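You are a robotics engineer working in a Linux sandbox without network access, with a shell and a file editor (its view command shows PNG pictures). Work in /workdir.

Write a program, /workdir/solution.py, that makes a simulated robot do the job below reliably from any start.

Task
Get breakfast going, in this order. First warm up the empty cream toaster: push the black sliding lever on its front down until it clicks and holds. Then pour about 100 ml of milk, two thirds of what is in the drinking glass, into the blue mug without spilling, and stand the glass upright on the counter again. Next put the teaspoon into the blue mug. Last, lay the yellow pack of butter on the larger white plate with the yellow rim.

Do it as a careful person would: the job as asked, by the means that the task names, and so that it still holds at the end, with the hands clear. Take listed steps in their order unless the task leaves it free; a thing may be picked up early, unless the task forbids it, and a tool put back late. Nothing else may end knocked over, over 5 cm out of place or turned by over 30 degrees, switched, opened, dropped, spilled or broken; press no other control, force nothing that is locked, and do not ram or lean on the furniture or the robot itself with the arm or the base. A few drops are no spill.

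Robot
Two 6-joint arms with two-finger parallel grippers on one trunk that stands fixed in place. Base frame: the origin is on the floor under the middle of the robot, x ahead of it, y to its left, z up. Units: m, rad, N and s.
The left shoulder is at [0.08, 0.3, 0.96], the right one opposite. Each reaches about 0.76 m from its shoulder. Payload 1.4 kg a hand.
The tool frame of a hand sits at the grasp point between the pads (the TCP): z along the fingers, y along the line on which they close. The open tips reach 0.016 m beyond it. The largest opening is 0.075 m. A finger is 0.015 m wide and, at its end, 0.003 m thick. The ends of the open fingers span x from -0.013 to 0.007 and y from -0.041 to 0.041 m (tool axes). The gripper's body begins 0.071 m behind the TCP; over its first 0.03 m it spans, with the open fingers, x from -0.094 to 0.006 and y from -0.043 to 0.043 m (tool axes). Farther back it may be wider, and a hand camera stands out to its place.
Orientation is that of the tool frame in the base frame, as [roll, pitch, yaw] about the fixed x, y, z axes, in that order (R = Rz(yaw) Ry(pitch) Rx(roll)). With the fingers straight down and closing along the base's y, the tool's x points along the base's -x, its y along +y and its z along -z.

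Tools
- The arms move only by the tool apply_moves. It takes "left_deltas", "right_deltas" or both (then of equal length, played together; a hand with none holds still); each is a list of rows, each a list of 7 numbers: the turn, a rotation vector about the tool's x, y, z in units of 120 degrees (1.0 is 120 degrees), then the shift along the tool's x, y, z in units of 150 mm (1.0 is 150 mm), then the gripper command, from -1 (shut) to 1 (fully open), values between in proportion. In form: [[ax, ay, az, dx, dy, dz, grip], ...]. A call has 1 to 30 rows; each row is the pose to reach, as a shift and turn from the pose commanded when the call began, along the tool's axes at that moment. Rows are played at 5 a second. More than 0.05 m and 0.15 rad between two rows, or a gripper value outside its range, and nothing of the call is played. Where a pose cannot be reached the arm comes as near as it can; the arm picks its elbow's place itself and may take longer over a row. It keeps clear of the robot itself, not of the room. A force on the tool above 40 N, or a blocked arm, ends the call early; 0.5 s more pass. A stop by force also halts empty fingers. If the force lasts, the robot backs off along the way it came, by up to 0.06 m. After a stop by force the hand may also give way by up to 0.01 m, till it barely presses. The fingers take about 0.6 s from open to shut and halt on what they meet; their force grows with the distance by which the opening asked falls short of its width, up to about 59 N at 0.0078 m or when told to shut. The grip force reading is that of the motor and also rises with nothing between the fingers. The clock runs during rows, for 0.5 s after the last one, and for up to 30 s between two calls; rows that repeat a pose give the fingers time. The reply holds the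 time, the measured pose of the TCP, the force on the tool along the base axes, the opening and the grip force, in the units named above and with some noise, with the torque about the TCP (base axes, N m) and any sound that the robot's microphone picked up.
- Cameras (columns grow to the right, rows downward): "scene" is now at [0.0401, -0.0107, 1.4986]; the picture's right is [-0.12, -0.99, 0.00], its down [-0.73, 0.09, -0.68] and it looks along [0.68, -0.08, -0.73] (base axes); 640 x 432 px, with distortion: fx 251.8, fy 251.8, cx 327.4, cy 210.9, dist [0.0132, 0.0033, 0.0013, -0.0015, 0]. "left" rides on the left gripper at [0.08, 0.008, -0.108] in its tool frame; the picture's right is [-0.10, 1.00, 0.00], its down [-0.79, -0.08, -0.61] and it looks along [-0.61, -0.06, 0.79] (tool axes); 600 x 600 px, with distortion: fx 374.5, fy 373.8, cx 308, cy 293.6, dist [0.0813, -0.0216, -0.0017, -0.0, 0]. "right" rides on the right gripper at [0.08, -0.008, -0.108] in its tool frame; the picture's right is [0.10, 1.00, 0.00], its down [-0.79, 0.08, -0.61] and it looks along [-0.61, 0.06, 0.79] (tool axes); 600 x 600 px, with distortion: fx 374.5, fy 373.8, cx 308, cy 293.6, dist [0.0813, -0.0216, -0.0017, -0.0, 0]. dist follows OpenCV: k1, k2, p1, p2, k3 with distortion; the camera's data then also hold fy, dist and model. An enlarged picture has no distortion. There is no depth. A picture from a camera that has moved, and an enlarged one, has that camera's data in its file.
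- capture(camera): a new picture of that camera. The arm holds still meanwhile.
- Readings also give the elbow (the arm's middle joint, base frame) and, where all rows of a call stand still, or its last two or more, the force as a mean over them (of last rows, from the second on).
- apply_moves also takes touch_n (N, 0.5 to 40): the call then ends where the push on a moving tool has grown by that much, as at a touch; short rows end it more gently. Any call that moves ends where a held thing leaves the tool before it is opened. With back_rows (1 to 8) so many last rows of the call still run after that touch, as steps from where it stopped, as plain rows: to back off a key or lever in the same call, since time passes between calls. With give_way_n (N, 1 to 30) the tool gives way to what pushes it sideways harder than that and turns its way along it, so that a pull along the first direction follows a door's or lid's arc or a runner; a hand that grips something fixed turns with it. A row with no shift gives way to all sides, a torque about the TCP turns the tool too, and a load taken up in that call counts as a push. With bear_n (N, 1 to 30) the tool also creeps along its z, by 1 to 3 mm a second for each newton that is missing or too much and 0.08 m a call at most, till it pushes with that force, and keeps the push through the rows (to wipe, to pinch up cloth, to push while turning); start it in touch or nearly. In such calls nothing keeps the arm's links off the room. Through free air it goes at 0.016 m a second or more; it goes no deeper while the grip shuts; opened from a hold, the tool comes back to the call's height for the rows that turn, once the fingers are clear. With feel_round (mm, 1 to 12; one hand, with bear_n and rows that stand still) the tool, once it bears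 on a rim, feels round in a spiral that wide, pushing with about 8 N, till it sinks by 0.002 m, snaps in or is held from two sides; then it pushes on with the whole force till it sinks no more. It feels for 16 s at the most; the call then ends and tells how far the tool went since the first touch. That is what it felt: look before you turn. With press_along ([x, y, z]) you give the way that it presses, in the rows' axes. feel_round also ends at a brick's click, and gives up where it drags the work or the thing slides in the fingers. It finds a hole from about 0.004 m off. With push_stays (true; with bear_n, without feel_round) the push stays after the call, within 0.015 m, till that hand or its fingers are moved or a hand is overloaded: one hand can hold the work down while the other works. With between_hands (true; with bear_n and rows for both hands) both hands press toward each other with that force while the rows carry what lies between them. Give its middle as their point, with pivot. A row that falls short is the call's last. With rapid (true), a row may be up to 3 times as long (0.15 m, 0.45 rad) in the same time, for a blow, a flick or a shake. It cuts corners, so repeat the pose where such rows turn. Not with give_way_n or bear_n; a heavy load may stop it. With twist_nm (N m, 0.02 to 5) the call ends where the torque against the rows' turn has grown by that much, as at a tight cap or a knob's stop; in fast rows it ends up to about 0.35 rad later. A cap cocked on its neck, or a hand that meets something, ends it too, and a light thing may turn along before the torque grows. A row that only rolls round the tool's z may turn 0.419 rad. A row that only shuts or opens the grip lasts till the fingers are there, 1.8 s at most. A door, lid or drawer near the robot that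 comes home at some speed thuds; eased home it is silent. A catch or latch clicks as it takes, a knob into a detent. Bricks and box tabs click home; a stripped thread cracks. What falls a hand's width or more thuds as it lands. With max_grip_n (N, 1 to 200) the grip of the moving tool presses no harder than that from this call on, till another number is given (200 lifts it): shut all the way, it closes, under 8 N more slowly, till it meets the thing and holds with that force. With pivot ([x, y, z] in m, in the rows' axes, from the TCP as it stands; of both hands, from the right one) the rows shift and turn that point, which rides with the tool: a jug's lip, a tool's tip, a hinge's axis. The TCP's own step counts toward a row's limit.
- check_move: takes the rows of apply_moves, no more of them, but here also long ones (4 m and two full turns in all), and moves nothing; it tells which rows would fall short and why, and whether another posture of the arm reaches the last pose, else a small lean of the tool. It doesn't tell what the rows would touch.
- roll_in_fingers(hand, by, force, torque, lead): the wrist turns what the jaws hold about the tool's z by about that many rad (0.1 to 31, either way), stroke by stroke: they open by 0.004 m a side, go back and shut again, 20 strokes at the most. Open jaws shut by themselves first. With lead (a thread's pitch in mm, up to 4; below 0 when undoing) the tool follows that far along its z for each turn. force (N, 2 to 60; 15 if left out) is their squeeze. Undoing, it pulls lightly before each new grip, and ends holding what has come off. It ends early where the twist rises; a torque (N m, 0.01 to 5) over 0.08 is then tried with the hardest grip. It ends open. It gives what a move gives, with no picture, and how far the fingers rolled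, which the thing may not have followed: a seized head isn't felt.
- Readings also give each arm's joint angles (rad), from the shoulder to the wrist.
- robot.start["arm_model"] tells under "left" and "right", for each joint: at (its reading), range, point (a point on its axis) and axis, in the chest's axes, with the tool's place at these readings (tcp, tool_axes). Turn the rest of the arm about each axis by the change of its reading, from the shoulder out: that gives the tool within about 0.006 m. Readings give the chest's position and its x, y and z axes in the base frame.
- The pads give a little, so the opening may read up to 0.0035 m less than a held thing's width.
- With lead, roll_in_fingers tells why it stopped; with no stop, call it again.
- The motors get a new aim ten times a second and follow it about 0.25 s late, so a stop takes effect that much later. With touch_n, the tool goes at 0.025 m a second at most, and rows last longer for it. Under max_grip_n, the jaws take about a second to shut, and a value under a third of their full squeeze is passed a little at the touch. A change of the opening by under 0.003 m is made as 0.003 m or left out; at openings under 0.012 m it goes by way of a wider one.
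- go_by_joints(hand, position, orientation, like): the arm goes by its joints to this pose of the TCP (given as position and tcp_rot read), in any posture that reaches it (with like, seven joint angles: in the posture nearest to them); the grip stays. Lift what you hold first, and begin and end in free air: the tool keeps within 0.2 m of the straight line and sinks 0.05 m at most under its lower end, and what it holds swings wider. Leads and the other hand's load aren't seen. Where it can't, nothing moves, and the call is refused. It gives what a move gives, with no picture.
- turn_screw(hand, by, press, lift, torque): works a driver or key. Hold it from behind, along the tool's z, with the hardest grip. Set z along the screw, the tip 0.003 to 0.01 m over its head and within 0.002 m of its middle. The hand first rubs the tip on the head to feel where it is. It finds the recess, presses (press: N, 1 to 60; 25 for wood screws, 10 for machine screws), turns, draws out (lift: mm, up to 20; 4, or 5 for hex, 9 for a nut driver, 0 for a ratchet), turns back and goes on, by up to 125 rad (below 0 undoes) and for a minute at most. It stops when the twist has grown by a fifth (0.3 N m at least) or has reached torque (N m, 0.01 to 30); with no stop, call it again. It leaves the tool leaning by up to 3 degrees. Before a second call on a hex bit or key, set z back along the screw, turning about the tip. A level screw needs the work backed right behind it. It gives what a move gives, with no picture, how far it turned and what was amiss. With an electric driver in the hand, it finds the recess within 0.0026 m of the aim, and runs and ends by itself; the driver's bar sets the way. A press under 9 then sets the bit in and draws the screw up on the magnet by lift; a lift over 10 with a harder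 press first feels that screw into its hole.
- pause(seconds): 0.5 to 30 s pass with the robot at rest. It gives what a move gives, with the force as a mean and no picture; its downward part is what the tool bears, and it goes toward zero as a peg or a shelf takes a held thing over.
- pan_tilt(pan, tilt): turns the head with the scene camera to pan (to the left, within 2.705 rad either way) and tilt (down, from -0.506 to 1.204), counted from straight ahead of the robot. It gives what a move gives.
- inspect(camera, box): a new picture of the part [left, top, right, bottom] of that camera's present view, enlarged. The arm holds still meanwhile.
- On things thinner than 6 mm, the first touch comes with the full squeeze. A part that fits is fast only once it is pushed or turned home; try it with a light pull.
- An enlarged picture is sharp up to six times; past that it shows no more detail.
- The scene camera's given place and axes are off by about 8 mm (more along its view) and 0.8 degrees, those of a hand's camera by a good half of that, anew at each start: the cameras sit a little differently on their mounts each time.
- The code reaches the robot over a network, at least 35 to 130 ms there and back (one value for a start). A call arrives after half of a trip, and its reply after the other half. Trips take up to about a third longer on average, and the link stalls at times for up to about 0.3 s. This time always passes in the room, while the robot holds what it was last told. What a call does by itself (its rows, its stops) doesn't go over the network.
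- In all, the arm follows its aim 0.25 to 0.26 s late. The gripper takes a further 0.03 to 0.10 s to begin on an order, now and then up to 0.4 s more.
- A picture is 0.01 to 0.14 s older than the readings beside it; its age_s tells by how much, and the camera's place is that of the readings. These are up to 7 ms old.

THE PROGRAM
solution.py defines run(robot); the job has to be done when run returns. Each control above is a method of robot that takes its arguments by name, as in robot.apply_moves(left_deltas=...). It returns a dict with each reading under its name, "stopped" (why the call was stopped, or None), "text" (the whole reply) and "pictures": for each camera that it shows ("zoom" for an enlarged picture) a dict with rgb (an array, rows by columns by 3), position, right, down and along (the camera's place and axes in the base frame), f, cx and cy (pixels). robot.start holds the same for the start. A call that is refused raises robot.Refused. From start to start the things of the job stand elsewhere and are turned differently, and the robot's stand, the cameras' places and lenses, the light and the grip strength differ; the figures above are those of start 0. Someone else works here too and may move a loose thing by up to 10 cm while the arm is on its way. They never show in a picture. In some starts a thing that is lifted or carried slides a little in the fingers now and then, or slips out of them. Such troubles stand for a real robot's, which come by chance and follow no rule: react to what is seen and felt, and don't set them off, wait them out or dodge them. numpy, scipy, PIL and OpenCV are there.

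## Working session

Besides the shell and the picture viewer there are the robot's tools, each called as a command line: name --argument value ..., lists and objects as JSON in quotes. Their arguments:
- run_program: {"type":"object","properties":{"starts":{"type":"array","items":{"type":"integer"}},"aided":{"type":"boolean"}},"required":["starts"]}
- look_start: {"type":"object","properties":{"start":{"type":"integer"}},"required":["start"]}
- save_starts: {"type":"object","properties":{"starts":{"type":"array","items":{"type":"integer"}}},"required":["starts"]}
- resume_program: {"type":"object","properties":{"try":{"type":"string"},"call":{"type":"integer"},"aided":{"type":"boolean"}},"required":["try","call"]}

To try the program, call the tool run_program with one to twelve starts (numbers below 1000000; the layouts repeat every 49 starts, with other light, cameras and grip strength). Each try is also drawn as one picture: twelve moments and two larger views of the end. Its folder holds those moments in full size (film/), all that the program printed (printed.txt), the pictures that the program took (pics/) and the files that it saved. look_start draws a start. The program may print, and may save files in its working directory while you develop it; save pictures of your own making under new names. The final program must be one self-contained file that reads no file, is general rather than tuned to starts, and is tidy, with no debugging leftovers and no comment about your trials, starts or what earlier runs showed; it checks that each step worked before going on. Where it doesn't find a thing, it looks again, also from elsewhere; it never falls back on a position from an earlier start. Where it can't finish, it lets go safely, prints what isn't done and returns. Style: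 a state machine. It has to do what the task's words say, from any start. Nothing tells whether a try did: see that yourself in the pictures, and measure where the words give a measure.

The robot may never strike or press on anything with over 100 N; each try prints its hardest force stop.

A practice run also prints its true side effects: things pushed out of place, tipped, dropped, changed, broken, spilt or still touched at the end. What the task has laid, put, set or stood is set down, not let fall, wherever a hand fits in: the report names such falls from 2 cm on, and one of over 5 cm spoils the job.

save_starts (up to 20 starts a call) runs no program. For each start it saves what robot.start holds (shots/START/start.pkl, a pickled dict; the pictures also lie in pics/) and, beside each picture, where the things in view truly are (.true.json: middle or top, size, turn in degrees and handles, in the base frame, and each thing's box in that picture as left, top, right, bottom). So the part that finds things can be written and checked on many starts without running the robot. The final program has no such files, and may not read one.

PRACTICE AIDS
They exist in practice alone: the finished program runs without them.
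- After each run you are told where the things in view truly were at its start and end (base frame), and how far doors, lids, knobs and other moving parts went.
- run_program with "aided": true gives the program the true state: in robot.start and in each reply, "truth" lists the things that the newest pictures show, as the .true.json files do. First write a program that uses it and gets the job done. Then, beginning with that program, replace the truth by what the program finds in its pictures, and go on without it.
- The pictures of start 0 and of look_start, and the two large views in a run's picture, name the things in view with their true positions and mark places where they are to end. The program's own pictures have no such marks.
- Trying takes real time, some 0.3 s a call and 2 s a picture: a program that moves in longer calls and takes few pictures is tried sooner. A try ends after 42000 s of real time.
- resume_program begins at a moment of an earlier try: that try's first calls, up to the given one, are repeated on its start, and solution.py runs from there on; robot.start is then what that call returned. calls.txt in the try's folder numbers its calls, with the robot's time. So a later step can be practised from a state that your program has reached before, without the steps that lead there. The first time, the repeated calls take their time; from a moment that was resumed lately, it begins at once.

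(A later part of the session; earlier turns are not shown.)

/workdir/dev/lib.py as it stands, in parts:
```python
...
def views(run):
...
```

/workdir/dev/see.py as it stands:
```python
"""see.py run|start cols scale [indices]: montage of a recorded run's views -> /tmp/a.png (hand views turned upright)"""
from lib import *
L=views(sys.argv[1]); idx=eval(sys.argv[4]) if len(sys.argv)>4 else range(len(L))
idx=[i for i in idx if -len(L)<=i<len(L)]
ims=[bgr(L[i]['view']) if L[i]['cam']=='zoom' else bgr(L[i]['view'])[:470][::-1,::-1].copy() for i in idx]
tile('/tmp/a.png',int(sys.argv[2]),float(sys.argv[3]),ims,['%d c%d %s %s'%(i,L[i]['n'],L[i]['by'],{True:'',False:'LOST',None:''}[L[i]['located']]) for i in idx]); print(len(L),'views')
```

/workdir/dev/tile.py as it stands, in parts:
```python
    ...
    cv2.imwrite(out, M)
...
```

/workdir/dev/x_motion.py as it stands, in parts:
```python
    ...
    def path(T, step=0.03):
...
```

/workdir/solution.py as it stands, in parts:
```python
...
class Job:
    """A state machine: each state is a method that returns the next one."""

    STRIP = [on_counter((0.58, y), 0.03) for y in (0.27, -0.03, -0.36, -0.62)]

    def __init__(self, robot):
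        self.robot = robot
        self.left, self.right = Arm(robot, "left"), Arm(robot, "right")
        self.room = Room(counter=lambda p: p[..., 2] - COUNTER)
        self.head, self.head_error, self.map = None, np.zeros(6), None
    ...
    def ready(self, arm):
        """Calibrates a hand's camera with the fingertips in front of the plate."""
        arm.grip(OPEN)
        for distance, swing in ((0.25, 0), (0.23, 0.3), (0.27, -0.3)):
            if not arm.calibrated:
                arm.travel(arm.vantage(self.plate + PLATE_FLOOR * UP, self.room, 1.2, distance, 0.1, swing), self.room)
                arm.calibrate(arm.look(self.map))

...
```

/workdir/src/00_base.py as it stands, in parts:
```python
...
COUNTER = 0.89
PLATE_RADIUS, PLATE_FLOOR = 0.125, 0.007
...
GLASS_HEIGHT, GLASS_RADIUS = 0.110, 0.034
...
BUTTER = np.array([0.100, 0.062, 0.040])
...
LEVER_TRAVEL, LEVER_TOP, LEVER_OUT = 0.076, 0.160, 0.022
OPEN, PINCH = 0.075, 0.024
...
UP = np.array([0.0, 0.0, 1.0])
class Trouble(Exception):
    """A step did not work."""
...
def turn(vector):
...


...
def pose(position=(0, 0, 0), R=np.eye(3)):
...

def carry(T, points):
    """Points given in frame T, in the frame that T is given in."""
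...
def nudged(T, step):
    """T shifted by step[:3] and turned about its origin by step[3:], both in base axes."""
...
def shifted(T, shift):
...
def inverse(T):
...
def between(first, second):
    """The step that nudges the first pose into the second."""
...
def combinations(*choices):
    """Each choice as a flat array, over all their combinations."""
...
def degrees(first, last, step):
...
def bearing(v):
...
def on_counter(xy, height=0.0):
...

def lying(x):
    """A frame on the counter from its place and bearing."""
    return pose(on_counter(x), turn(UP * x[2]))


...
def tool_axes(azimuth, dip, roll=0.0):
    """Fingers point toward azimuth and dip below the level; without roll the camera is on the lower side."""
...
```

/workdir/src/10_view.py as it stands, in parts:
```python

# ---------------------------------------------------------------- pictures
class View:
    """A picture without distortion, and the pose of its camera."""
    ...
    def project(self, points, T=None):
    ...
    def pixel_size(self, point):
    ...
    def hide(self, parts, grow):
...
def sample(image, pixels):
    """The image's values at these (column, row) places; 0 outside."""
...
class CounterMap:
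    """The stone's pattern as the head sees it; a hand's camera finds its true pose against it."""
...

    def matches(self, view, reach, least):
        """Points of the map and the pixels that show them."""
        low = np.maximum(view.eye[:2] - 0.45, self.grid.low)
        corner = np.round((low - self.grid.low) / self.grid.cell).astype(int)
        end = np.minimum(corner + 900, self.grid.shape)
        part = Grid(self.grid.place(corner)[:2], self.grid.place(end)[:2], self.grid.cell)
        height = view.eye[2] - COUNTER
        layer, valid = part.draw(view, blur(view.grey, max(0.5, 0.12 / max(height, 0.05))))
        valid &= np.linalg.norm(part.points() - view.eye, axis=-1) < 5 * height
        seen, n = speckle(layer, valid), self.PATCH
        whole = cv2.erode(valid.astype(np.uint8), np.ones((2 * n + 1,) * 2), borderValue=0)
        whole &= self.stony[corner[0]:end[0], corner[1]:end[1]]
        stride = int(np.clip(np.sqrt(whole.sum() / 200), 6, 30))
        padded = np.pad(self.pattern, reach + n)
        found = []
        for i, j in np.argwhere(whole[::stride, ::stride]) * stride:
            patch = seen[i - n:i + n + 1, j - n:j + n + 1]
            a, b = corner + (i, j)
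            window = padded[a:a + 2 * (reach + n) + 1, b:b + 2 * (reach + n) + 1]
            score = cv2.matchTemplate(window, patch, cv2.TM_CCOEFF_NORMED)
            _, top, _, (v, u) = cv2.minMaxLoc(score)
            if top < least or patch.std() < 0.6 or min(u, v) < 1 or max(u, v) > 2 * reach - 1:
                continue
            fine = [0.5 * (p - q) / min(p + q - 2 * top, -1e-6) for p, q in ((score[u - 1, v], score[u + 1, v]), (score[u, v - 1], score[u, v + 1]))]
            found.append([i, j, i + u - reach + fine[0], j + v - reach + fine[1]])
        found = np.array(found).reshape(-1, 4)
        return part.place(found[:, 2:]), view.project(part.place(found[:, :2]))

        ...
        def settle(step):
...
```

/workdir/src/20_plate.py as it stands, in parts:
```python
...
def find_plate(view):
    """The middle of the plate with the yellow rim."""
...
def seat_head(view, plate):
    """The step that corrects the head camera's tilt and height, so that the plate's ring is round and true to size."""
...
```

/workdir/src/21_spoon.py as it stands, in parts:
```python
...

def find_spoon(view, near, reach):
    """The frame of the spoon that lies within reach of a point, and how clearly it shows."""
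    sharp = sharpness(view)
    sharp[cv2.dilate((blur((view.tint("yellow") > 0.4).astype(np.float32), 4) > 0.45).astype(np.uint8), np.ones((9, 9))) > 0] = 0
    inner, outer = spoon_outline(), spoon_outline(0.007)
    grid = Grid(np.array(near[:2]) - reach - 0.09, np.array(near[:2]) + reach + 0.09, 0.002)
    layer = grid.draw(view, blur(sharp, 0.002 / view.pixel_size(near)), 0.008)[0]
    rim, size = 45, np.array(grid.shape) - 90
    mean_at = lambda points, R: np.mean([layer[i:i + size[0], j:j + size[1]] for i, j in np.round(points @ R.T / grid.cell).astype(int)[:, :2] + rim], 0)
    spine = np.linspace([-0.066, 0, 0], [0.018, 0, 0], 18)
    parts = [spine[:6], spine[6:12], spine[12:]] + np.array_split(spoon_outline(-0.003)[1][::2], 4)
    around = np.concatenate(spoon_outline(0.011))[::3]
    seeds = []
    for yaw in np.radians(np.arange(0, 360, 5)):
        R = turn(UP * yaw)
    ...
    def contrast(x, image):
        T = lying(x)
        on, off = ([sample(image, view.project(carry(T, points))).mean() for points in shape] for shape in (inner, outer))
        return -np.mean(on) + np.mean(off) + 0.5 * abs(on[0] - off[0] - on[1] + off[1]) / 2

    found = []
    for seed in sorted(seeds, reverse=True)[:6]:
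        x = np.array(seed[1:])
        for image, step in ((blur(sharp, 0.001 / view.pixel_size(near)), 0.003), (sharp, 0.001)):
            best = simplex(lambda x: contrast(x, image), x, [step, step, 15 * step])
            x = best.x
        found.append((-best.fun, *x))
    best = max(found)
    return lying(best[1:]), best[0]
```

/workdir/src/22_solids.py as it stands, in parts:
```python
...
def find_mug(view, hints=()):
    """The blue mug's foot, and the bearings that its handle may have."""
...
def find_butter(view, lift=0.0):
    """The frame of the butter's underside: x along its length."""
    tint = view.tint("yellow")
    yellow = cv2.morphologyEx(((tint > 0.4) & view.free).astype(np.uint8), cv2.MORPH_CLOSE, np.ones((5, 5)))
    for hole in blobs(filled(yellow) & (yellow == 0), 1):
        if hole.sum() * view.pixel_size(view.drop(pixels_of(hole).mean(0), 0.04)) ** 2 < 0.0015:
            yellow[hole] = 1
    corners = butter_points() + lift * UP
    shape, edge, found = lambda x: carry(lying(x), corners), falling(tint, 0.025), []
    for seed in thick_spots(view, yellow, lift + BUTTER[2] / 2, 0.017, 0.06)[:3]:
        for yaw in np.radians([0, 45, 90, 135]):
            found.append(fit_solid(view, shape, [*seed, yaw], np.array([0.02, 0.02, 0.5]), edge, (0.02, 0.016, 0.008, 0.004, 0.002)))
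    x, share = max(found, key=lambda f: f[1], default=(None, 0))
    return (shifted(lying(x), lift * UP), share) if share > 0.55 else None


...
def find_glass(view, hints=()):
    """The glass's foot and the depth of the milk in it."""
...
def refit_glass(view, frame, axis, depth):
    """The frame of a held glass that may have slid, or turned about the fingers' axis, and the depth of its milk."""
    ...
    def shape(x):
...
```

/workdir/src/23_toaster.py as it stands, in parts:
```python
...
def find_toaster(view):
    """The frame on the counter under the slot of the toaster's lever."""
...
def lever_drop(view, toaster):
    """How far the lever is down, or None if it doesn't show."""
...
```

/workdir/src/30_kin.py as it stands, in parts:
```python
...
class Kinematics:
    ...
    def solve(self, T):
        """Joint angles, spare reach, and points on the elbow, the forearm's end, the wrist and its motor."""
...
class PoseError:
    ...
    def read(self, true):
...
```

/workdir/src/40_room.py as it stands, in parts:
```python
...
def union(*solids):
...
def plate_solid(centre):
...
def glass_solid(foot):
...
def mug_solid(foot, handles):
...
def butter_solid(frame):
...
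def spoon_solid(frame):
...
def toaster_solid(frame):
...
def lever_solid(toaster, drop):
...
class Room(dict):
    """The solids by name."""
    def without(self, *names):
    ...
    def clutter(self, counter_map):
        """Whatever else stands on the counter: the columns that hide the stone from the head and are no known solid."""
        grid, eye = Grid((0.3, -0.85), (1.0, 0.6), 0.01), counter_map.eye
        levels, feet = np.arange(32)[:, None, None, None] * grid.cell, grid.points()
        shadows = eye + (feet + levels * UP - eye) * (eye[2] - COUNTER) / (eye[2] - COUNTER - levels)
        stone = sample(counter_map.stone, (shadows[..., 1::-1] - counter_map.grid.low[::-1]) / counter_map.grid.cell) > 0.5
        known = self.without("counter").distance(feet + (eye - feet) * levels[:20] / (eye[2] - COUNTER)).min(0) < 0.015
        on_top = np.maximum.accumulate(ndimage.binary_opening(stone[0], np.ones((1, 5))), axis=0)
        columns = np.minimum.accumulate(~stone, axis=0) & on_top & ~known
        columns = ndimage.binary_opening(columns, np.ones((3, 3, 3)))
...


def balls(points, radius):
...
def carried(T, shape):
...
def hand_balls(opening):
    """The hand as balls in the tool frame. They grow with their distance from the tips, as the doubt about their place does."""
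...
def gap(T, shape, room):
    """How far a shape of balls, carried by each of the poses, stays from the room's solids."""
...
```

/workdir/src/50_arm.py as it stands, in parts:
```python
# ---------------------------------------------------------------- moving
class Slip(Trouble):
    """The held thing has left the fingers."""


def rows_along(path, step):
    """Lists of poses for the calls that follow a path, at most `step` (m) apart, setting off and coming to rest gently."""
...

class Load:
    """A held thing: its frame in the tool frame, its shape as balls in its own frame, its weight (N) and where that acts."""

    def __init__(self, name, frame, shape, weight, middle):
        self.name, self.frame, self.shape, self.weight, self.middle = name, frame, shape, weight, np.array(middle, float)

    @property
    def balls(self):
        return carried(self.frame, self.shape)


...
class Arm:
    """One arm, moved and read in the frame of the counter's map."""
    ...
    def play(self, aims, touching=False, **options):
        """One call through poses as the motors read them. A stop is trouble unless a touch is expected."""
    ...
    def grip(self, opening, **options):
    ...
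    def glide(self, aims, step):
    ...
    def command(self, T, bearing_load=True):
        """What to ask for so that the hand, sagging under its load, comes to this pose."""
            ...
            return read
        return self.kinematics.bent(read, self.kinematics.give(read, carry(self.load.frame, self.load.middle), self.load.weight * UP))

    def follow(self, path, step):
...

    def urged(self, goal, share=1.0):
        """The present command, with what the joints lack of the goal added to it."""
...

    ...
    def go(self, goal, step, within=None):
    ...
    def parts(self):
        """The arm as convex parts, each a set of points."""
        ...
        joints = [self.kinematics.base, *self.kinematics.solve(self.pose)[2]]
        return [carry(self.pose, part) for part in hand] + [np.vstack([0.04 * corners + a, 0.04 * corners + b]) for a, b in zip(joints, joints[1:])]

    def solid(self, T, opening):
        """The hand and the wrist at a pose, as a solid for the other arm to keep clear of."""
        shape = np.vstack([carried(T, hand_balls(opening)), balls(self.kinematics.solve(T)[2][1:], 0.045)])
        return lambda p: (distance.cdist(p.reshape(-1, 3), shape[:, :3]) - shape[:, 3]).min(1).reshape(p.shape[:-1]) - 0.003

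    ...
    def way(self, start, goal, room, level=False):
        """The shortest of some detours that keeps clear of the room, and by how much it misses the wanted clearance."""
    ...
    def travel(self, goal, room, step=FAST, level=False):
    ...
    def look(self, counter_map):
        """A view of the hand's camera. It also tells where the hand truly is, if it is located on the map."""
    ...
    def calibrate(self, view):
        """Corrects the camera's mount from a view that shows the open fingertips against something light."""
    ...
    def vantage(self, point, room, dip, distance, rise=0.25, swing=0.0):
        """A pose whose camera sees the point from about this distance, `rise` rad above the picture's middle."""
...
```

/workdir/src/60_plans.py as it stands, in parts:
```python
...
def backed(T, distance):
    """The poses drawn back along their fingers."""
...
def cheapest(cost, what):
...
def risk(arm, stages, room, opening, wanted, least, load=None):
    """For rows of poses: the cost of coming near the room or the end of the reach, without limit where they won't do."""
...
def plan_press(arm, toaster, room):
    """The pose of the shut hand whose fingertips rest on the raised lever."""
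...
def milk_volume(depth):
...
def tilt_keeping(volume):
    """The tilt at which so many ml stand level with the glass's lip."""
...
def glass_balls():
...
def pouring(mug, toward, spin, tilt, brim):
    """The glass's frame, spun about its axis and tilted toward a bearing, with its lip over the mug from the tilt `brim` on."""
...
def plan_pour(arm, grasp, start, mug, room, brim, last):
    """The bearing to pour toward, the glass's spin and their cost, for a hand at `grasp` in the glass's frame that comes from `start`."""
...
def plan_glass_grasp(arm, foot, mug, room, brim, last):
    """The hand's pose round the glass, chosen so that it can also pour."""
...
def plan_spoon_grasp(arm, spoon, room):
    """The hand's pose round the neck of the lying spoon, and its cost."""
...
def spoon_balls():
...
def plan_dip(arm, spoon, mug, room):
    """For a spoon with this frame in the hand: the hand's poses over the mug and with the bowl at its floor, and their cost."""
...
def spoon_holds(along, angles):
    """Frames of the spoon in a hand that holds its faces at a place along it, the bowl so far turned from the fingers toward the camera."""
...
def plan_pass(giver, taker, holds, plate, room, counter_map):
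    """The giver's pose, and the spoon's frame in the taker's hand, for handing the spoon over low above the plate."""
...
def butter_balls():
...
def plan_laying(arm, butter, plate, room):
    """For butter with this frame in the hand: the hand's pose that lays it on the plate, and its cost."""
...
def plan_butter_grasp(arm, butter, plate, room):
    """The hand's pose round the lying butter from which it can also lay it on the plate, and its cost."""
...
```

View /tmp/a.png

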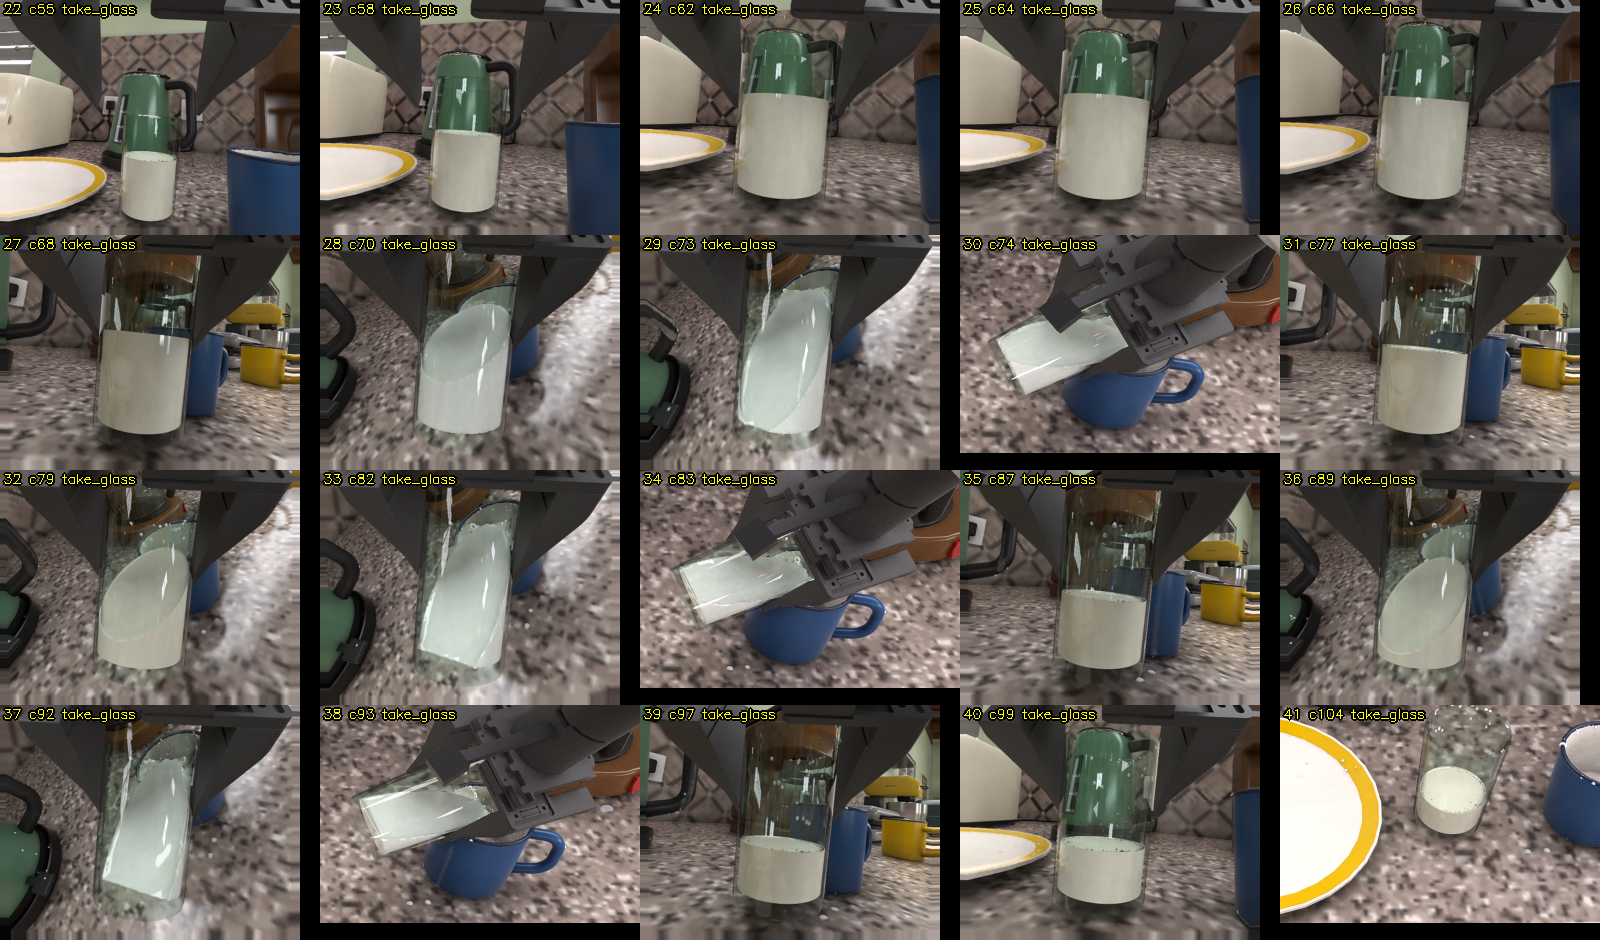

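```bash
cd /workdir && python3 - <<'E'
import re
p='src/50_arm.py'; s=open(p).read()
s=s.replace('''class Slip(Trouble):
    """The held thing has left the fingers."""


''','')
s=s.replace('''class Load:
    """A held thing: its frame in the tool frame, its shape as balls in its own frame, its weight (N) and where that acts."""

    def __init__(self, name, frame, shape, weight, middle):
        self.name, self.frame, self.shape, self.weight, self.middle = name, frame, shape, weight, np.array(middle, float)
''','''class Load:
    """A held thing: its frame in the tool frame, the frame that it was taken from, its shape as balls and its weight (N)."""

    def __init__(self, name, frame, home, shape, weight):
        self.name, self.frame, self.home, self.shape, self.weight = name, frame, home, shape, weight
''')
s=s.replace('''carry(self.load.frame, self.load.middle)''','''self.load.balls[:, :3].mean(0)''')
s=s.replace('''    def urged(self, goal, share=1.0):''','''    def proceed(self, path, step):
        """Follows a path that begins at the present goal, and keeps the correction that was made there."""
        aims = [self.command(T) for T in path]
        self.glide([nudged(aim, between(aims[0], self.aim)) for aim in aims[1:]], step)

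    def urged(self, goal, share=1.0):''')
s=s.replace('''        return [carry(self.pose, part) for part in hand] + [''','''        hand += [self.load.balls[:, :3]] if self.load else []
        return [carry(self.pose, part) for part in hand] + [''')
s=s.replace('''        shape = np.vstack([carried(T, hand_balls(opening)), balls(self.kinematics.solve(T)[2][1:], 0.045)])
''','''        shape = np.vstack([carried(T, hand_balls(opening)), balls(self.kinematics.solve(T)[2][1:], 0.045)])
''')
open(p,'w').write(s)
p='src/21_spoon.py'; s=open(p).read()
s=s.replace('def find_spoon(view, near, reach):','def find_spoon(view, near, reach, lift=0.0):')
s=s.replace("view.pixel_size(near)), 0.008)[0]","view.pixel_size(near)), lift + 0.008)[0]")
s=s.replace("        T = lying(x)\n","        T = lying(x, lift)\n").replace("return lying(best[1:]), best[0]","return lying(best[1:], lift), best[0]")
open(p,'w').write(s)
p='src/00_base.py'; s=open(p).read()
s=s.replace('''def lying(x):
    """A frame on the counter from its place and bearing."""
    return pose(on_counter(x), turn(UP * x[2]))''','''def lying(x, height=0.0):
    """A level frame from its place and bearing."""
    return pose(on_counter(x, height), turn(UP * x[2]))''')
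open(p,'w').write(s)
p='src/22_solids.py'; s=open(p).read()
s=s.replace("return (shifted(lying(x), lift * UP), share) if share > 0.55 else None","return (lying(x, lift), share) if share > 0.55 else None")
open(p,'w').write(s)
E
cat >> src/60_plans.py <<'E'


def plan_rest(arm, room, counter_map):
    """The hand's pose that sets its load down where it came from, or as near to that as there is room."""
    load = arm.load
    x, y, yaw = combinations(np.linspace(0, 0.08, 5), np.linspace(-0.08, 0.08, 9), degrees(-40, 40, 20))
    frames = pose(load.home[:3, 3] + np.column_stack([x, y, 0 * x]), turn(np.outer(yaw, UP)) @ load.home[:3, :3])
    poses, away = frames @ inverse(load.frame), np.hypot(x, y)
    room = room.without("counter", *["plate"] * bool(load.home[2, 3] > COUNTER + 0.002))
    cost = risk(arm, [poses, backed(poses, 0.05)], room, OPEN, 0.012, 0.0) + 20 * away + np.abs(yaw)
    cost[(gap(frames, load.shape, room) < 0) | ((away > 0) & ~counter_map.bare(frames[:, :3, 3]))] = np.inf
    return poses[cheapest(cost, f"set the {load.name} down")]
E
cat > src/70_job.py <<'E'


# ---------------------------------------------------------------- the job
def moved(first, second):
    """How far a thing's ends have gone between two of its frames."""
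    step = between(first, second)
    return np.linalg.norm(step[:3]) + 0.06 * np.linalg.norm(step[3:])


class Job:
    """A state machine: each state is a method that returns the next one."""

    STRIP = [on_counter((0.58, y), 0.03) for y in (0.27, -0.03, -0.36, -0.62)]
    THINGS = ("plate", "toaster", "mug", "glass", "butter", "spoon")
    TRIES = 6

    def __init__(self, robot):
        self.robot = robot
        self.arms = self.left, self.right = Arm(robot, "left"), Arm(robot, "right")
        self.head, self.head_error, self.map = None, np.zeros(6), None
        self.at, self.room = {}, Room(counter=lambda p: p[..., 2] - COUNTER)
        self.handles, self.depth, self.keep = [], None, None
        self.steps = [("look over the counter", self.surveyed, self.survey),
                      ("push the toaster's lever down", self.toaster_is_on, self.press_lever),
                      ("pour the milk and stand the glass on the counter", self.milk_is_poured, self.take_glass),
                      ("put the teaspoon into the mug", self.spoon_is_in, self.take_spoon),
                      ("lay the butter on the plate", self.butter_is_on, self.take_butter)]
        self.tries = self.troubles = 0

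    def run(self):
        state = self.next_step
        while state:
            try:
                state = state()
            except (Trouble, self.robot.Refused) as trouble:
                print(f"{state.__name__}: {trouble}")
                self.troubles += 1
                state = self.recover if self.troubles < 2 * self.TRIES else self.give_up

    # ------------------------------------------------------------ seeing
    def place(self, name):
        return self.at[name][:3, 3]

    def zoom(self, point, half=0.25):
        """The head's enlarged view of so many metres to either side of a point, without what the arms hide."""
        (column, row), width = self.head.project(point), half / self.head.pixel_size(point)
        box = np.clip([column - width, row - 0.675 * width, column + width, row + 0.675 * width], 0, self.head.free.shape[::-1] * 2)
        view = View(self.robot.inspect(camera="scene", box=[int(edge) for edge in box])["pictures"]["zoom"])
        view.T = nudged(view.T, self.head_error)
        view.hide(self.left.parts() + self.right.parts(), 8)
        return view

    def note(self, name, frame):
        if name == "butter" and name in self.at and frame[:3, 0] @ self.at[name][:3, 0] < 0:
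            frame = frame @ pose(R=turn(np.pi * UP))
        self.at[name], foot = frame, frame[:3, 3]
        self.room[name] = {"plate": lambda: plate_solid(foot), "toaster": lambda: toaster_solid(frame),
                           "mug": lambda: mug_solid(foot, self.handles), "glass": lambda: glass_solid(foot),
                           "butter": lambda: butter_solid(frame), "spoon": lambda: spoon_solid(frame)}[name]()

    def lift_at(self, point):
        """The height of what a thing lies on there."""
        return PLATE_FLOOR if "plate" in self.at and np.hypot(*(point - self.place("plate"))[:2]) < 0.1 else 0.0

    def find(self, name, view, near, reach):
        """The frame of a thing that the view shows, or None."""
        if name == "toaster":
            return find_toaster(view)
        if name == "plate":
            found = find_plate(view)
            return None if found is None else pose(found)
        if name == "mug":
            found = find_mug(view, [near])
            if found:
                known = name in self.at and np.linalg.norm(found[0] - self.place(name)) < 0.008
                both = np.intersect1d(self.handles, found[1]) if known else []
                self.handles = both if len(both) else found[1]
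            return found and pose(found[0])
        if name == "glass":
            found = find_glass(view, [(near, self.depth)] if self.depth else [])
            self.depth = found[1] if found else self.depth
            return found and pose(found[0])
        search = (lambda lift: find_butter(view, lift)) if name == "butter" else (lambda lift: find_spoon(view, near, reach, lift))
        found = search(self.lift_at(near))
        if found and self.lift_at(found[0][:3, 3]) != self.lift_at(near):
            found = search(self.lift_at(found[0][:3, 3]))
        if name == "spoon" and found[1] < 0.42:
            near = found[0][:3, 3]
            found = find_spoon(self.zoom(near, 0.15), near, 0.03, self.lift_at(near))
            return found[0] if found[1] > 0.42 else None
        return found and found[0]

    def spot(self, name, view, near=None, reach=0.12):
        """Looks for a thing in a view and notes its place; tells whether it was found."""
        frame = self.find(name, view, self.place(name) if near is None else near, reach)
        if frame is not None:
            self.note(name, frame)
        return frame is not None

    def glance(self, name):
        return self.spot(name, self.zoom(self.place(name) + 0.04 * UP, 0.2))

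    def seek(self, name):
        """Finds a thing: from the head at its last place and along the counter, then from the hands."""
        if name in self.at and self.glance(name):
            return
        points = [on_counter((x, y)) for x in (0.54, 0.68) for y in np.arange(0.4, -0.7, -0.2)]
        points.sort(key=lambda point: np.linalg.norm(point - self.place(name)) if name in self.at else 0)
        if any(self.spot(name, self.zoom(point + 0.04 * UP, 0.2), point) for point in points):
            return
        for point in points[:6]:
            arm = self.left if point[1] > -0.1 else self.right
            arm.travel(arm.vantage(point, self.room, 1.0, 0.3), self.room)
            found = self.spot(name, arm.look(self.map), point, 0.15)
            self.park(arm)
            if found:
                return
        raise Trouble(f"the {name} is not to be seen")

    # ------------------------------------------------------------ moves that the steps share
    def around(self, arm):
        """The room with the other hand in it."""
        other = self.right if arm is self.left else self.left
        return Room(self.room, hand=other.solid(other.pose, other.opening))

    def parked(self, arm):
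        side = np.sign(arm.kinematics.base[1])
        return pose((0.24, 0.52 * side, 1.0), tool_axes(0.9 * side, 1.3))

    def park(self, arm):
        if np.linalg.norm((self.parked(arm) - arm.pose)[:3, 3]) > 0.04:
            arm.travel(self.parked(arm), self.around(arm))

    def ready(self, arm):
        """Calibrates a hand's camera with the fingertips in front of the plate."""
        arm.grip(OPEN)
        for far, swing in ((0.25, 0), (0.23, 0.3), (0.27, -0.3)):
            if not arm.calibrated:
                arm.travel(arm.vantage(self.place("plate") + PLATE_FLOOR * UP, self.room, 1.2, far, 0.1, swing), self.room)
                arm.calibrate(arm.look(self.map))

    def approach(self, arm, name, grasp, backs):
        """Brings the open hand round a thing, looking at it again on the way."""
        planned = self.at[name]
        goal = lambda back: backed(self.at[name] @ inverse(planned) @ grasp, back)
        arm.travel(goal(backs[0]), self.room)
        for back in backs[1:] + backs[-1:]:
            if not self.spot(name, arm.look(self.map), reach=0.03) or moved(planned, self.at[name]) > 0.015:
                raise Trouble(f"the {name} is no longer where it was")
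            arm.go(goal(back), arm.STEADY) if np.linalg.norm(between(arm.pose, goal(back))[:3]) > 0.02 else arm.settle(goal(back), 0.0015)
        arm.proceed([goal(backs[-1]), goal(0)], arm.SLOW)
        arm.look(self.map)
        arm.settle(goal(0), 0.003)

    def hold(self, arm, name, shape, weight):
        """Notes that the shut hand holds a thing."""
        arm.look(self.map)
        arm.load = Load(name, inverse(arm.pose) @ self.at[name], self.at[name], shape, weight)
        self.room.pop(name)

    def set_down(self, arm, goal):
        """Lowers the load till it stands, lets go and draws the hand back."""
        load, above = arm.load, shifted(goal, 0.012 * UP)
        arm.go(above, arm.SLOW)
        arm.look(self.map)
        arm.settle(above, 0.003)
        low = shifted(goal, -0.003 * UP)
        arm.glide([nudged(arm.command(low), between(arm.command(above), arm.aim)), arm.command(low, bearing_load=False)], arm.SLOW)
        for _ in range(3):
            arm.look(self.map)
            if arm.pose[2, 3] < goal[2, 3] + 0.003:
                break
            arm.glide([shifted(arm.aim, (low - arm.pose)[2, 3] * UP)], arm.SLOW)
        self.note(load.name, lying([*(frame := arm.pose @ load.frame)[:2, 3], bearing(frame[:3, 0]) * (load.name != "glass")], self.lift_at(frame[:3, 3])))
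        self.let_go(arm, PINCH if load.name == "spoon" else OPEN)

    def let_go(self, arm, opening):
        arm.load = None
        arm.grip(opening)
        arm.glide([backed(arm.aim, 0.055)], arm.SLOW)

    # ------------------------------------------------------------ states
    def next_step(self):
        """Goes on with the first step that is not seen to be done."""
        while self.steps:
            _, done, begin = self.steps[0]
            if not done():
                self.tries += 1
                return begin if self.tries <= self.TRIES else self.give_up
            self.steps.pop(0)
            self.tries = self.troubles = 0
        return None

    def recover(self):
        """Sets down what is held, and parks the arms."""
        for arm in self.arms:
            if arm.load and arm.load.name != "spoon" and arm.opening < 0.03:
                self.at[arm.load.name], arm.load = pose(on_counter(arm.pose[:2, 3])), None
            if arm.load:
                goal = plan_rest(arm, self.room, self.map)
                arm.travel(shifted(goal, 0.025 * UP), self.around(arm), arm.STEADY, level=True)
                self.set_down(arm, goal)
        for arm in self.arms:
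            self.park(arm)
        return self.next_step

    def give_up(self):
        for words, _, _ in self.steps:
            print("Not done:", words)
        return None

    def surveyed(self):
        return all(name in self.at for name in self.THINGS)

    def survey(self):
        if self.head is None:
            for arm in self.arms:
                arm.follow([shifted(arm.pose, (-0.1, 0, 0.015)), self.parked(arm)], arm.FAST)
            self.robot.pan_tilt(pan=0.0, tilt=0.82)
            self.head = View(self.robot.capture(camera="scene")["pictures"]["scene"])
        self.head_error = np.zeros(6)
        tiles = [self.zoom(point) for point in self.STRIP]
        for tile in tiles[1:2] + tiles:
            if (plate := find_plate(tile)) is not None:
                self.head_error = seat_head(tile, plate)
                break
        for tile in tiles:
            tile.T = nudged(tile.T, self.head_error)
        self.map = CounterMap(tiles)
        first = dict(plate=1, toaster=0, mug=2, glass=2, butter=0, spoon=0)
        missing = [name for name in self.THINGS if not self.spot(name, tiles[first[name]], self.STRIP[first[name]], 0.2)]
        self.room["clutter"] = self.room.without("clutter").clutter(self.map)
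        for name in missing:
            self.seek(name)
            self.room["clutter"] = self.room.without("clutter").clutter(self.map)
        return self.next_step

    def toaster_is_on(self):
        view = self.zoom(carry(self.at["toaster"], (0, 0, 0.1)), 0.18)
        if not self.spot("toaster", view):
            self.seek("toaster")
        drop = lever_drop(view, self.at["toaster"]) or 0.0
        self.room["lever"] = union(lever_solid(self.at["toaster"], 0), lever_solid(self.at["toaster"], drop))
        return drop > LEVER_TRAVEL - 0.015

    def press_lever(self):
        arm, toaster = self.left, self.at["toaster"]
        self.ready(arm)
        arm.grip(0)
        touch, out = plan_press(arm, toaster, self.room), 0.05 * toaster[:3, 0]
        arm.travel(shifted(touch, out + 0.005 * UP), self.room)
        arm.look(self.map)
        arm.go(shifted(touch, 0.012 * UP), arm.STEADY)
        arm.look(self.map)
        arm.settle(shifted(touch, 0.01 * UP), 0.002)
        sunk, firm = lambda: (touch - arm.pose)[2, 3], 0
        for _ in range(24):
            before = sunk()
            miss = between(arm.pose, shifted(touch, -min(before + 0.025, LEVER_TRAVEL + 0.015) * UP))
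            reply = arm.play([nudged(arm.aim, share * miss) for share in (0.25, 0.5, 0.75, 1, 1)], touching=True)
            print("   lever", np.round(between(touch, arm.pose) * 1000), arm.force)
            firm += sunk() > LEVER_TRAVEL - 0.01 and sunk() - before < 0.002
            if firm > 2 * self.tries - 1 or reply["stopped"] or arm.force[2] > 32 or sunk() > LEVER_TRAVEL + 0.015:
                break
        arm.go(shifted(touch, (0.012 - sunk()) * UP), arm.STEADY)
        arm.go(shifted(arm.pose, out + 0.01 * UP), arm.STEADY)
        self.park(arm)
        return self.next_step

    def milk_is_poured(self):
        self.seek("glass")
        return self.keep is not None and milk_volume(self.depth) < self.keep + 20

    def tilts(self):
        """The glass's tilt when the milk comes to its lip, and when enough has left it."""
        return tilt_keeping(milk_volume(self.depth)), tilt_keeping(self.keep) + 0.023

    def weigh_glass(self):
        """Sees how the glass sits in the fingers and how much milk it holds."""
        arm = self.right
        found = refit_glass(arm.look(self.map), arm.pose @ arm.load.frame, arm.pose[:3, 1], self.depth)
        print("   glass", found and (np.round(1000 * between(arm.pose @ arm.load.frame, found[0])), round(milk_volume(found[1])), round(found[2], 2)))
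        if found is None:
            raise Trouble("the glass is not as expected in the fingers")
        arm.load.frame, self.depth = inverse(arm.pose) @ found[0], found[1]
        arm.load.weight = 1.8 + 0.01 * milk_volume(self.depth)

    def take_glass(self):
        arm = self.right
        self.ready(arm)
        self.glance("mug")
        self.keep = self.keep or 2 * milk_volume(self.depth) / 3 - 50
        grasp = plan_glass_grasp(arm, self.place("glass"), self.place("mug"), self.room.without("glass"), *self.tilts())
        self.approach(arm, "glass", grasp, (0.11, 0.055))
        arm.grip(0, max_grip_n=45)
        if abs(arm.opening - 2 * GLASS_RADIUS) > 0.006:
            self.let_go(arm, OPEN)
            raise Trouble("the fingers missed the glass")
        self.hold(arm, "glass", glass_balls(), 0)
        self.weigh_glass()
        arm.go(shifted(arm.pose, 0.02 * UP), arm.SLOW)
        return self.pour_milk

    def pour_milk(self):
        arm, glass = self.right, self.right.load
        self.weigh_glass()
        self.glance("mug")
        mug, (brim, last) = self.place("mug"), self.tilts()
        toward, spin, cost = plan_pour(arm, inverse(glass.frame), arm.pose, mug, self.room, brim, last)
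        if not np.isfinite(cost):
            raise Trouble("there is no way to pour")
        at = lambda tilt: pouring(mug, toward, spin, tilt, brim) @ inverse(glass.frame)
        arm.travel(at(0), self.room, arm.STEADY, level=True)
        self.weigh_glass()
        seen = self.glance("mug")
        print("   mug", seen, np.round(1000 * (self.place("mug") - mug)), np.degrees([toward, spin, brim, last]).round())
        if np.linalg.norm(self.place("mug") - mug) > 0.006:
            return self.pour_milk
        poised = brim - 0.12
        arm.follow([at(tilt) for tilt in np.linspace(0, poised, 12)], arm.STEADY)
        arm.look(self.map)
        print("   poised", np.round(1000 * between(at(poised), arm.pose)))
        arm.settle(at(poised), 0.003)
        offset, aims = between(arm.command(at(poised)), arm.aim), []
        for tilt in np.linspace(poised, last, 8)[1:]:
            glass.weight = 1.8 + 0.01 * np.interp(tilt, (brim, last), (milk_volume(self.depth), self.keep))
            aims.append(nudged(arm.command(at(tilt)), offset))
        arm.glide(aims, 0.01)
        arm.look(self.map)
        print("   last", np.round(1000 * between(at(last), arm.pose)), np.degrees(np.arccos((arm.pose @ glass.frame)[2, 2])))
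        self.zoom(mug + 0.08 * UP, 0.15)
        arm.note(self.robot.pause(seconds=1.5))
        arm.proceed([at(tilt) for tilt in np.linspace(last, 0, 16)], 0.022)
        self.depth *= self.keep / milk_volume(self.depth)
        self.weigh_glass()
        return self.pour_milk if milk_volume(self.depth) > self.keep + 12 else self.stand_glass

    def stand_glass(self):
        arm = self.right
        arm.travel(shifted(plan_rest(arm, self.room, self.map), 0.02 * UP), self.room, arm.STEADY, level=True)
        self.weigh_glass()
        self.set_down(arm, plan_rest(arm, self.room, self.map))
        self.park(arm)
        return self.next_step

    def spoon_is_in(self):
        self.seek("mug")
        if "spoon" not in self.at:
            return True
        self.seek("spoon")
        return False

    def take_spoon(self):
        arm = self.left
        self.ready(arm)
        grasp, cost = plan_spoon_grasp(arm, self.at["spoon"], self.room)
        if not np.isfinite(cost):
            raise Trouble("there is no way to take the spoon")
        arm.grip(PINCH)
        self.approach(arm, "spoon", grasp, (0.1, 0.045))
        arm.grip(0, max_grip_n=40)
        print("   spoon opening", arm.opening, np.round(1000 * between(grasp, arm.pose)))
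        self.hold(arm, "spoon", spoon_balls(), 0.2)
        arm.go(shifted(arm.pose, 0.035 * UP), arm.SLOW)
        arm.look(self.map)
        return self.pass_spoon

    def pass_spoon(self):
        giver, taker = self.arms
        self.ready(taker)
        holds = [(hold, plan_dip(taker, hold, self.place("mug"), self.room)[2]) for hold in spoon_holds(-0.05, degrees(0, 45, 15))]
        give, hold = plan_pass(giver, taker, [pair for pair in holds if np.isfinite(pair[1])], self.place("plate"), self.room, self.map)
        giver.travel(give, self.around(giver))
        giver.look(self.map)
        self.zoom((giver.pose @ giver.load.frame)[:3, 3], 0.15)
        take = giver.pose @ giver.load.frame @ inverse(hold)
        taker.grip(2 * PINCH)
        taker.travel(backed(take, 0.05), Room(self.around(taker), spoon=spoon_solid(take @ hold)))
        taker.look(self.map)
        taker.settle(backed(take, 0.05), 0.0015)
        taker.proceed([backed(take, 0.05), take], taker.SLOW)
        taker.look(self.map)
        taker.settle(take, 0.002)
        self.zoom(take[:3, 3], 0.15)
        giver.look(self.map)
        taker.grip(0, max_grip_n=40)
        print("   pass opening", taker.opening, np.round(1000 * between(take, taker.pose)))
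        taker.look(self.map)
        taker.load = Load("spoon", inverse(taker.pose) @ take @ hold, take @ hold, spoon_balls(), 0.2)
        self.let_go(giver, PINCH)
        taker.look(self.map)
        giver.look(self.map)
        self.zoom(take[:3, 3], 0.15)
        self.park(giver)
        return self.put_spoon

    def put_spoon(self):
        arm = self.right
        self.glance("mug")
        over, inside, cost = plan_dip(arm, arm.load.frame, self.place("mug"), self.room)
        if not np.isfinite(cost):
            raise Trouble("there is no way to the mug")
        arm.travel(over, self.room)
        arm.look(self.map)
        self.zoom(self.place("mug") + 0.08 * UP, 0.15)
        arm.settle(over, 0.003)
        arm.proceed([over, inside], arm.SLOW)
        arm.look(self.map)
        self.zoom(self.place("mug") + 0.08 * UP, 0.15)
        self.let_go(arm, PINCH)
        arm.look(self.map)
        del self.at["spoon"]
        self.park(arm)
        return self.next_step

    def butter_is_on(self):
        self.seek("plate")
        self.seek("butter")
        return np.linalg.norm((self.place("butter") - self.place("plate"))[:2]) < 0.05

    def take_butter(self):
        arm = self.left
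        self.ready(arm)
        grasp, cost = plan_butter_grasp(arm, self.at["butter"], self.place("plate"), self.room)
        if grasp is None:
            raise Trouble("there is no way to take the butter")
        self.approach(arm, "butter", grasp, (0.11, 0.05))
        arm.grip(0, max_grip_n=5)
        print("   butter opening", arm.opening, np.round(1000 * between(grasp, arm.pose)))
        if abs(arm.opening - BUTTER[1]) > 0.007:
            self.let_go(arm, OPEN)
            raise Trouble("the fingers missed the butter")
        self.hold(arm, "butter", butter_balls(), 2.45)
        arm.go(shifted(arm.pose, 0.025 * UP), arm.SLOW)
        arm.look(self.map)
        return self.lay_butter

    def lay_butter(self):
        arm = self.left
        self.glance("plate")
        goal, cost = plan_laying(arm, arm.load.frame, self.place("plate"), self.room)
        if not np.isfinite(cost):
            raise Trouble("there is no way to the plate")
        arm.travel(shifted(goal, 0.025 * UP), self.room, arm.STEADY, level=True)
        arm.look(self.map)
        self.set_down(arm, goal)
        self.park(arm)
        return self.next_step


def run(robot):
    Job(robot).run()
E
python3 - <<'E'
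p='/workdir/src/10_view.py'; s=open(p).read()
s=s.replace('''    def matches(self, view, reach, least):''','''    def bare(self, points):
        """Whether the head saw plain stone at these points."""
        return sample(self.stone, (points[..., 1::-1] - self.grid.low[::-1]) / self.grid.cell) > 0.5

    def matches(self, view, reach, least):''')
open(p,'w').write(s)
p='/workdir/src/40_room.py'; s=open(p).read()
s=s.replace('''        stone = sample(counter_map.stone, (shadows[..., 1::-1] - counter_map.grid.low[::-1]) / counter_map.grid.cell) > 0.5
''','''        stone = counter_map.bare(shadows)
''')
open(p,'w').write(s)
E
python3 dev/build.py dev/x_rec.py
```

```text
1798 lines
```

run_program --starts '[0]' --aided true

```text
start 0: the program ran to its end; ended at 157 s after 99 calls; force stops 0; side effects: water glass is still touched; picture: runs/010_start0/film.png
truly, at the start (base frame, m): toaster lever middle [0.761, 0.198, 1.016], slid to -0.0 (shut 0.0, open 0.076); drinking glass middle [0.578, -0.21, 0.945], turned -104.0 degrees; enamel mug middle [0.569, -0.354, 0.93], turned -106.0 degrees; breakfast counter top [0.77, -1.25, 0.89], turned -90.0 degrees; teaspoon middle [0.533, 0.185, 0.897], turned -124.0 degrees; butter pack middle [0.531, 0.314, 0.91], turned 20.0 degrees; plate middle [0.58, -0.02, 0.899], turned 0.0 degrees; toaster browning dial middle [0.655, 0.157, 0.928], turned to 100.0 degrees (shut 0.0, open 250.0); kettle switch middle [0.707, -0.163, 0.928], turned to 0.0 degrees (shut 0.0, open 14.0); tea drawer middle [0.681, -0.435, 0.724], slid to 0.0 (shut 0.0, open 0.359); enamel mug middle [0.543, -0.624, 0.93], turned 160.0 degrees; cutlery drawer middle [0.681, 0.108, 0.724], slid to 0.0 (shut 0.0, open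 0.359); coffee jug middle [0.742, -0.497, 0.996], turned 176.0 degrees; toaster middle [0.792, 0.201, 0.985], turned -84.0 degrees; kettle middle [0.807, -0.163, 1.004], turned -104.0 degrees; kettle base middle [0.814, -0.133, 0.901], turned -104.0 degrees
truly, at the end (base frame, m): toaster lever middle [0.761, 0.198, 1.016], slid to -0.0 (shut 0.0, open 0.076); drinking glass middle [0.585, -0.213, 0.998], turned -90.0 degrees; enamel mug middle [0.569, -0.354, 0.93], turned -106.0 degrees; teaspoon middle [0.533, 0.185, 0.897], turned -124.0 degrees; butter pack middle [0.531, 0.314, 0.91], turned 20.0 degrees; plate middle [0.58, -0.02, 0.899], turned 0.0 degrees; kettle switch middle [0.707, -0.163, 0.928], turned to 0.0 degrees (shut 0.0, open 14.0); kettle middle [0.807, -0.163, 1.004], turned -104.0 degrees; kettle lid middle [0.814, -0.136, 1.105], turned to -0.0 degrees (shut 0.0, open 82.0); kettle base middle [0.814, -0.133, 0.901], turned -104.0 degrees; coffee jug middle [0.742, -0.497, 0.996], turned 176.0 degrees; coffee machine switch middle [0.681, -0.551, 0.908], turned to -7.0 degrees (shut -7.0, open 7.0); tea drawer middle [0.681, -0.435, 0.724], slid to 0.0 (shut 0.0, open 0.359); toaster browning dial middle [0.655, 0.157, 0.928], turned to 100.0 degrees (shut 0.0, open 250.0); coffee machine middle [0.802, -0.501, 1.037], turned -94.0 degrees; coffee machine lid middle [0.808, -0.501, 1.196], turned to -0.0 degrees (shut 0.0, open 100.0)
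truly, parts that move: toaster lever slides from 0 (shut) to 76 (open) mm: -0 at the start, -0 to 76 on the way, -0 at the end; toaster browning dial turns from 0 (shut) to 250 (open) degrees: 100 at the start, 100 to 100 on the way, 100 at the end; kettle switch turns from 0 (shut) to 14 (open) degrees: 0 at the start, 0 to 0 on the way, 0 at the end; tea drawer slides from 0 (shut) to 359 (open) mm: 0 at the start, 0 to 0 on the way, 0 at the end; cutlery drawer slides from 0 (shut) to 359 (open) mm: 0 at the start, 0 to 0 on the way, 0 at the end; toaster cancel button slides from 0 (shut) to 2 (open) mm: -0 at the start, -0 to -0 on the way, -0 at the end; kettle lid turns from 0 (shut) to 82 (open) degrees: -0 at the start, -0 to -0 on the way, -0 at the end; coffee machine switch turns from -7 (shut) to 7 (open) degrees: -7 at the start, -7 to -7 on the way, -7 at the end
   lever [ 10.  -3.  -2. -18. -59.   1.] [ 6.  -1.8  5.2]
   lever [  3.   1. -16.  -4. -42.   5.] [-2.2  0.8  1.8]
   lever [  3.   0. -25.  -4. -35.   3.] [-1.3 -0.3  5.6]
   lever [  5.  -1. -40.  -7. -31.   1.] [ 0.5 -0.9  6.8]
   lever [  5.  -1. -55.  -5. -26.  -1.] [1.2 0.  9.3]
   lever [  5.  -1. -78.  -4. -18.   3.] [ 0.2 -1.   9.1]
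   lever [  5.  -2. -79. -10. -31.   2.] [ 1.3 -1.  11.6]
   lever [  5.  -2. -81. -10. -35.   2.] [ 0.7 -1.  11.6]
take_glass: the glass is no longer where it was
   glass (array([-0.,  0.,  0.,  1., -4.,  0.]), 151, np.float64(1.0))
   glass (array([-0.,  0., -0., -1.,  7.,  0.]), 151, np.float64(1.0))
   glass (array([ 0., -0.,  0., -1., -2., -0.]), 151, np.float64(0.99))
   mug False [0. 0. 0.] [-60.  19.  56.  91.]
   poised [   5.    2.   35.    5. -112.    1.]
pour_milk: the right arm is held up
recover: the right arm is held up
recover: the right arm is held up
recover: the right arm is held up
recover: the right arm is held up
recover: the right arm is held up
recover: the right arm is held up
  [89 heard: pop]
recover: the right arm is held up
recover: the right arm is held up
recover: the right arm is held up
recover: the right arm is held up
Not done: pour the milk and stand the glass on the counter
Not done: put the teaspoon into the mug
Not done: lay the butter on the plate
```

```bash
cd /workdir && python3 - <<'E'
import sys; sys.path.insert(0,'dev')
from lib import *
L=views('0')
for i,e in enumerate(L[:24]):
    print(i,e['cam'],e['n'],e['by'], find_glass(e['view']) if e['cam']!='left' and i in (2,10,11,12,13,14,15,16) else '', 'mug', find_mug(e['view']) if i in (2,12,15,16,22) else '')
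E
python3 dev/see.py 0 5 0.5 "list(range(4))+list(range(9,25))"
```

```text
0 zoom 5 survey  mug 
1 zoom 6 survey  mug 
2 zoom 7 survey (array([ 0.5777, -0.1918,  0.89  ]), np.float64(0.05616890377367614), np.float64(0.9260173242516292)) mug (array([ 0.5764, -0.3179,  0.89  ]), array([4.3633]))
3 zoom 8 survey  mug 
4 zoom 9 find  mug 
5 zoom 10 <genexpr>  mug 
6 zoom 11 find  mug 
7 zoom 12 <genexpr>  mug 
8 zoom 13 find  mug 
9 zoom 14 toaster_is_on  mug 
10 left 17 ready  mug 
11 left 20 press_lever  mug 
12 left 22 press_lever  mug None
13 zoom 36 toaster_is_on None mug 
14 zoom 37 glance (array([ 0.6283, -0.2089,  0.89  ]), np.float64(0.010437420001182767), np.float64(0.8623312557955155)) mug 
15 right 40 ready None mug None
16 zoom 41 glance None mug None
17 right 43 approach  mug 
18 zoom 45 glance  mug 
19 zoom 47 glance  mug 
20 right 49 approach  mug 
21 right 51 approach  mug 
22 right 57 approach  mug None
23 right 60 hold  mug 
40 views
```

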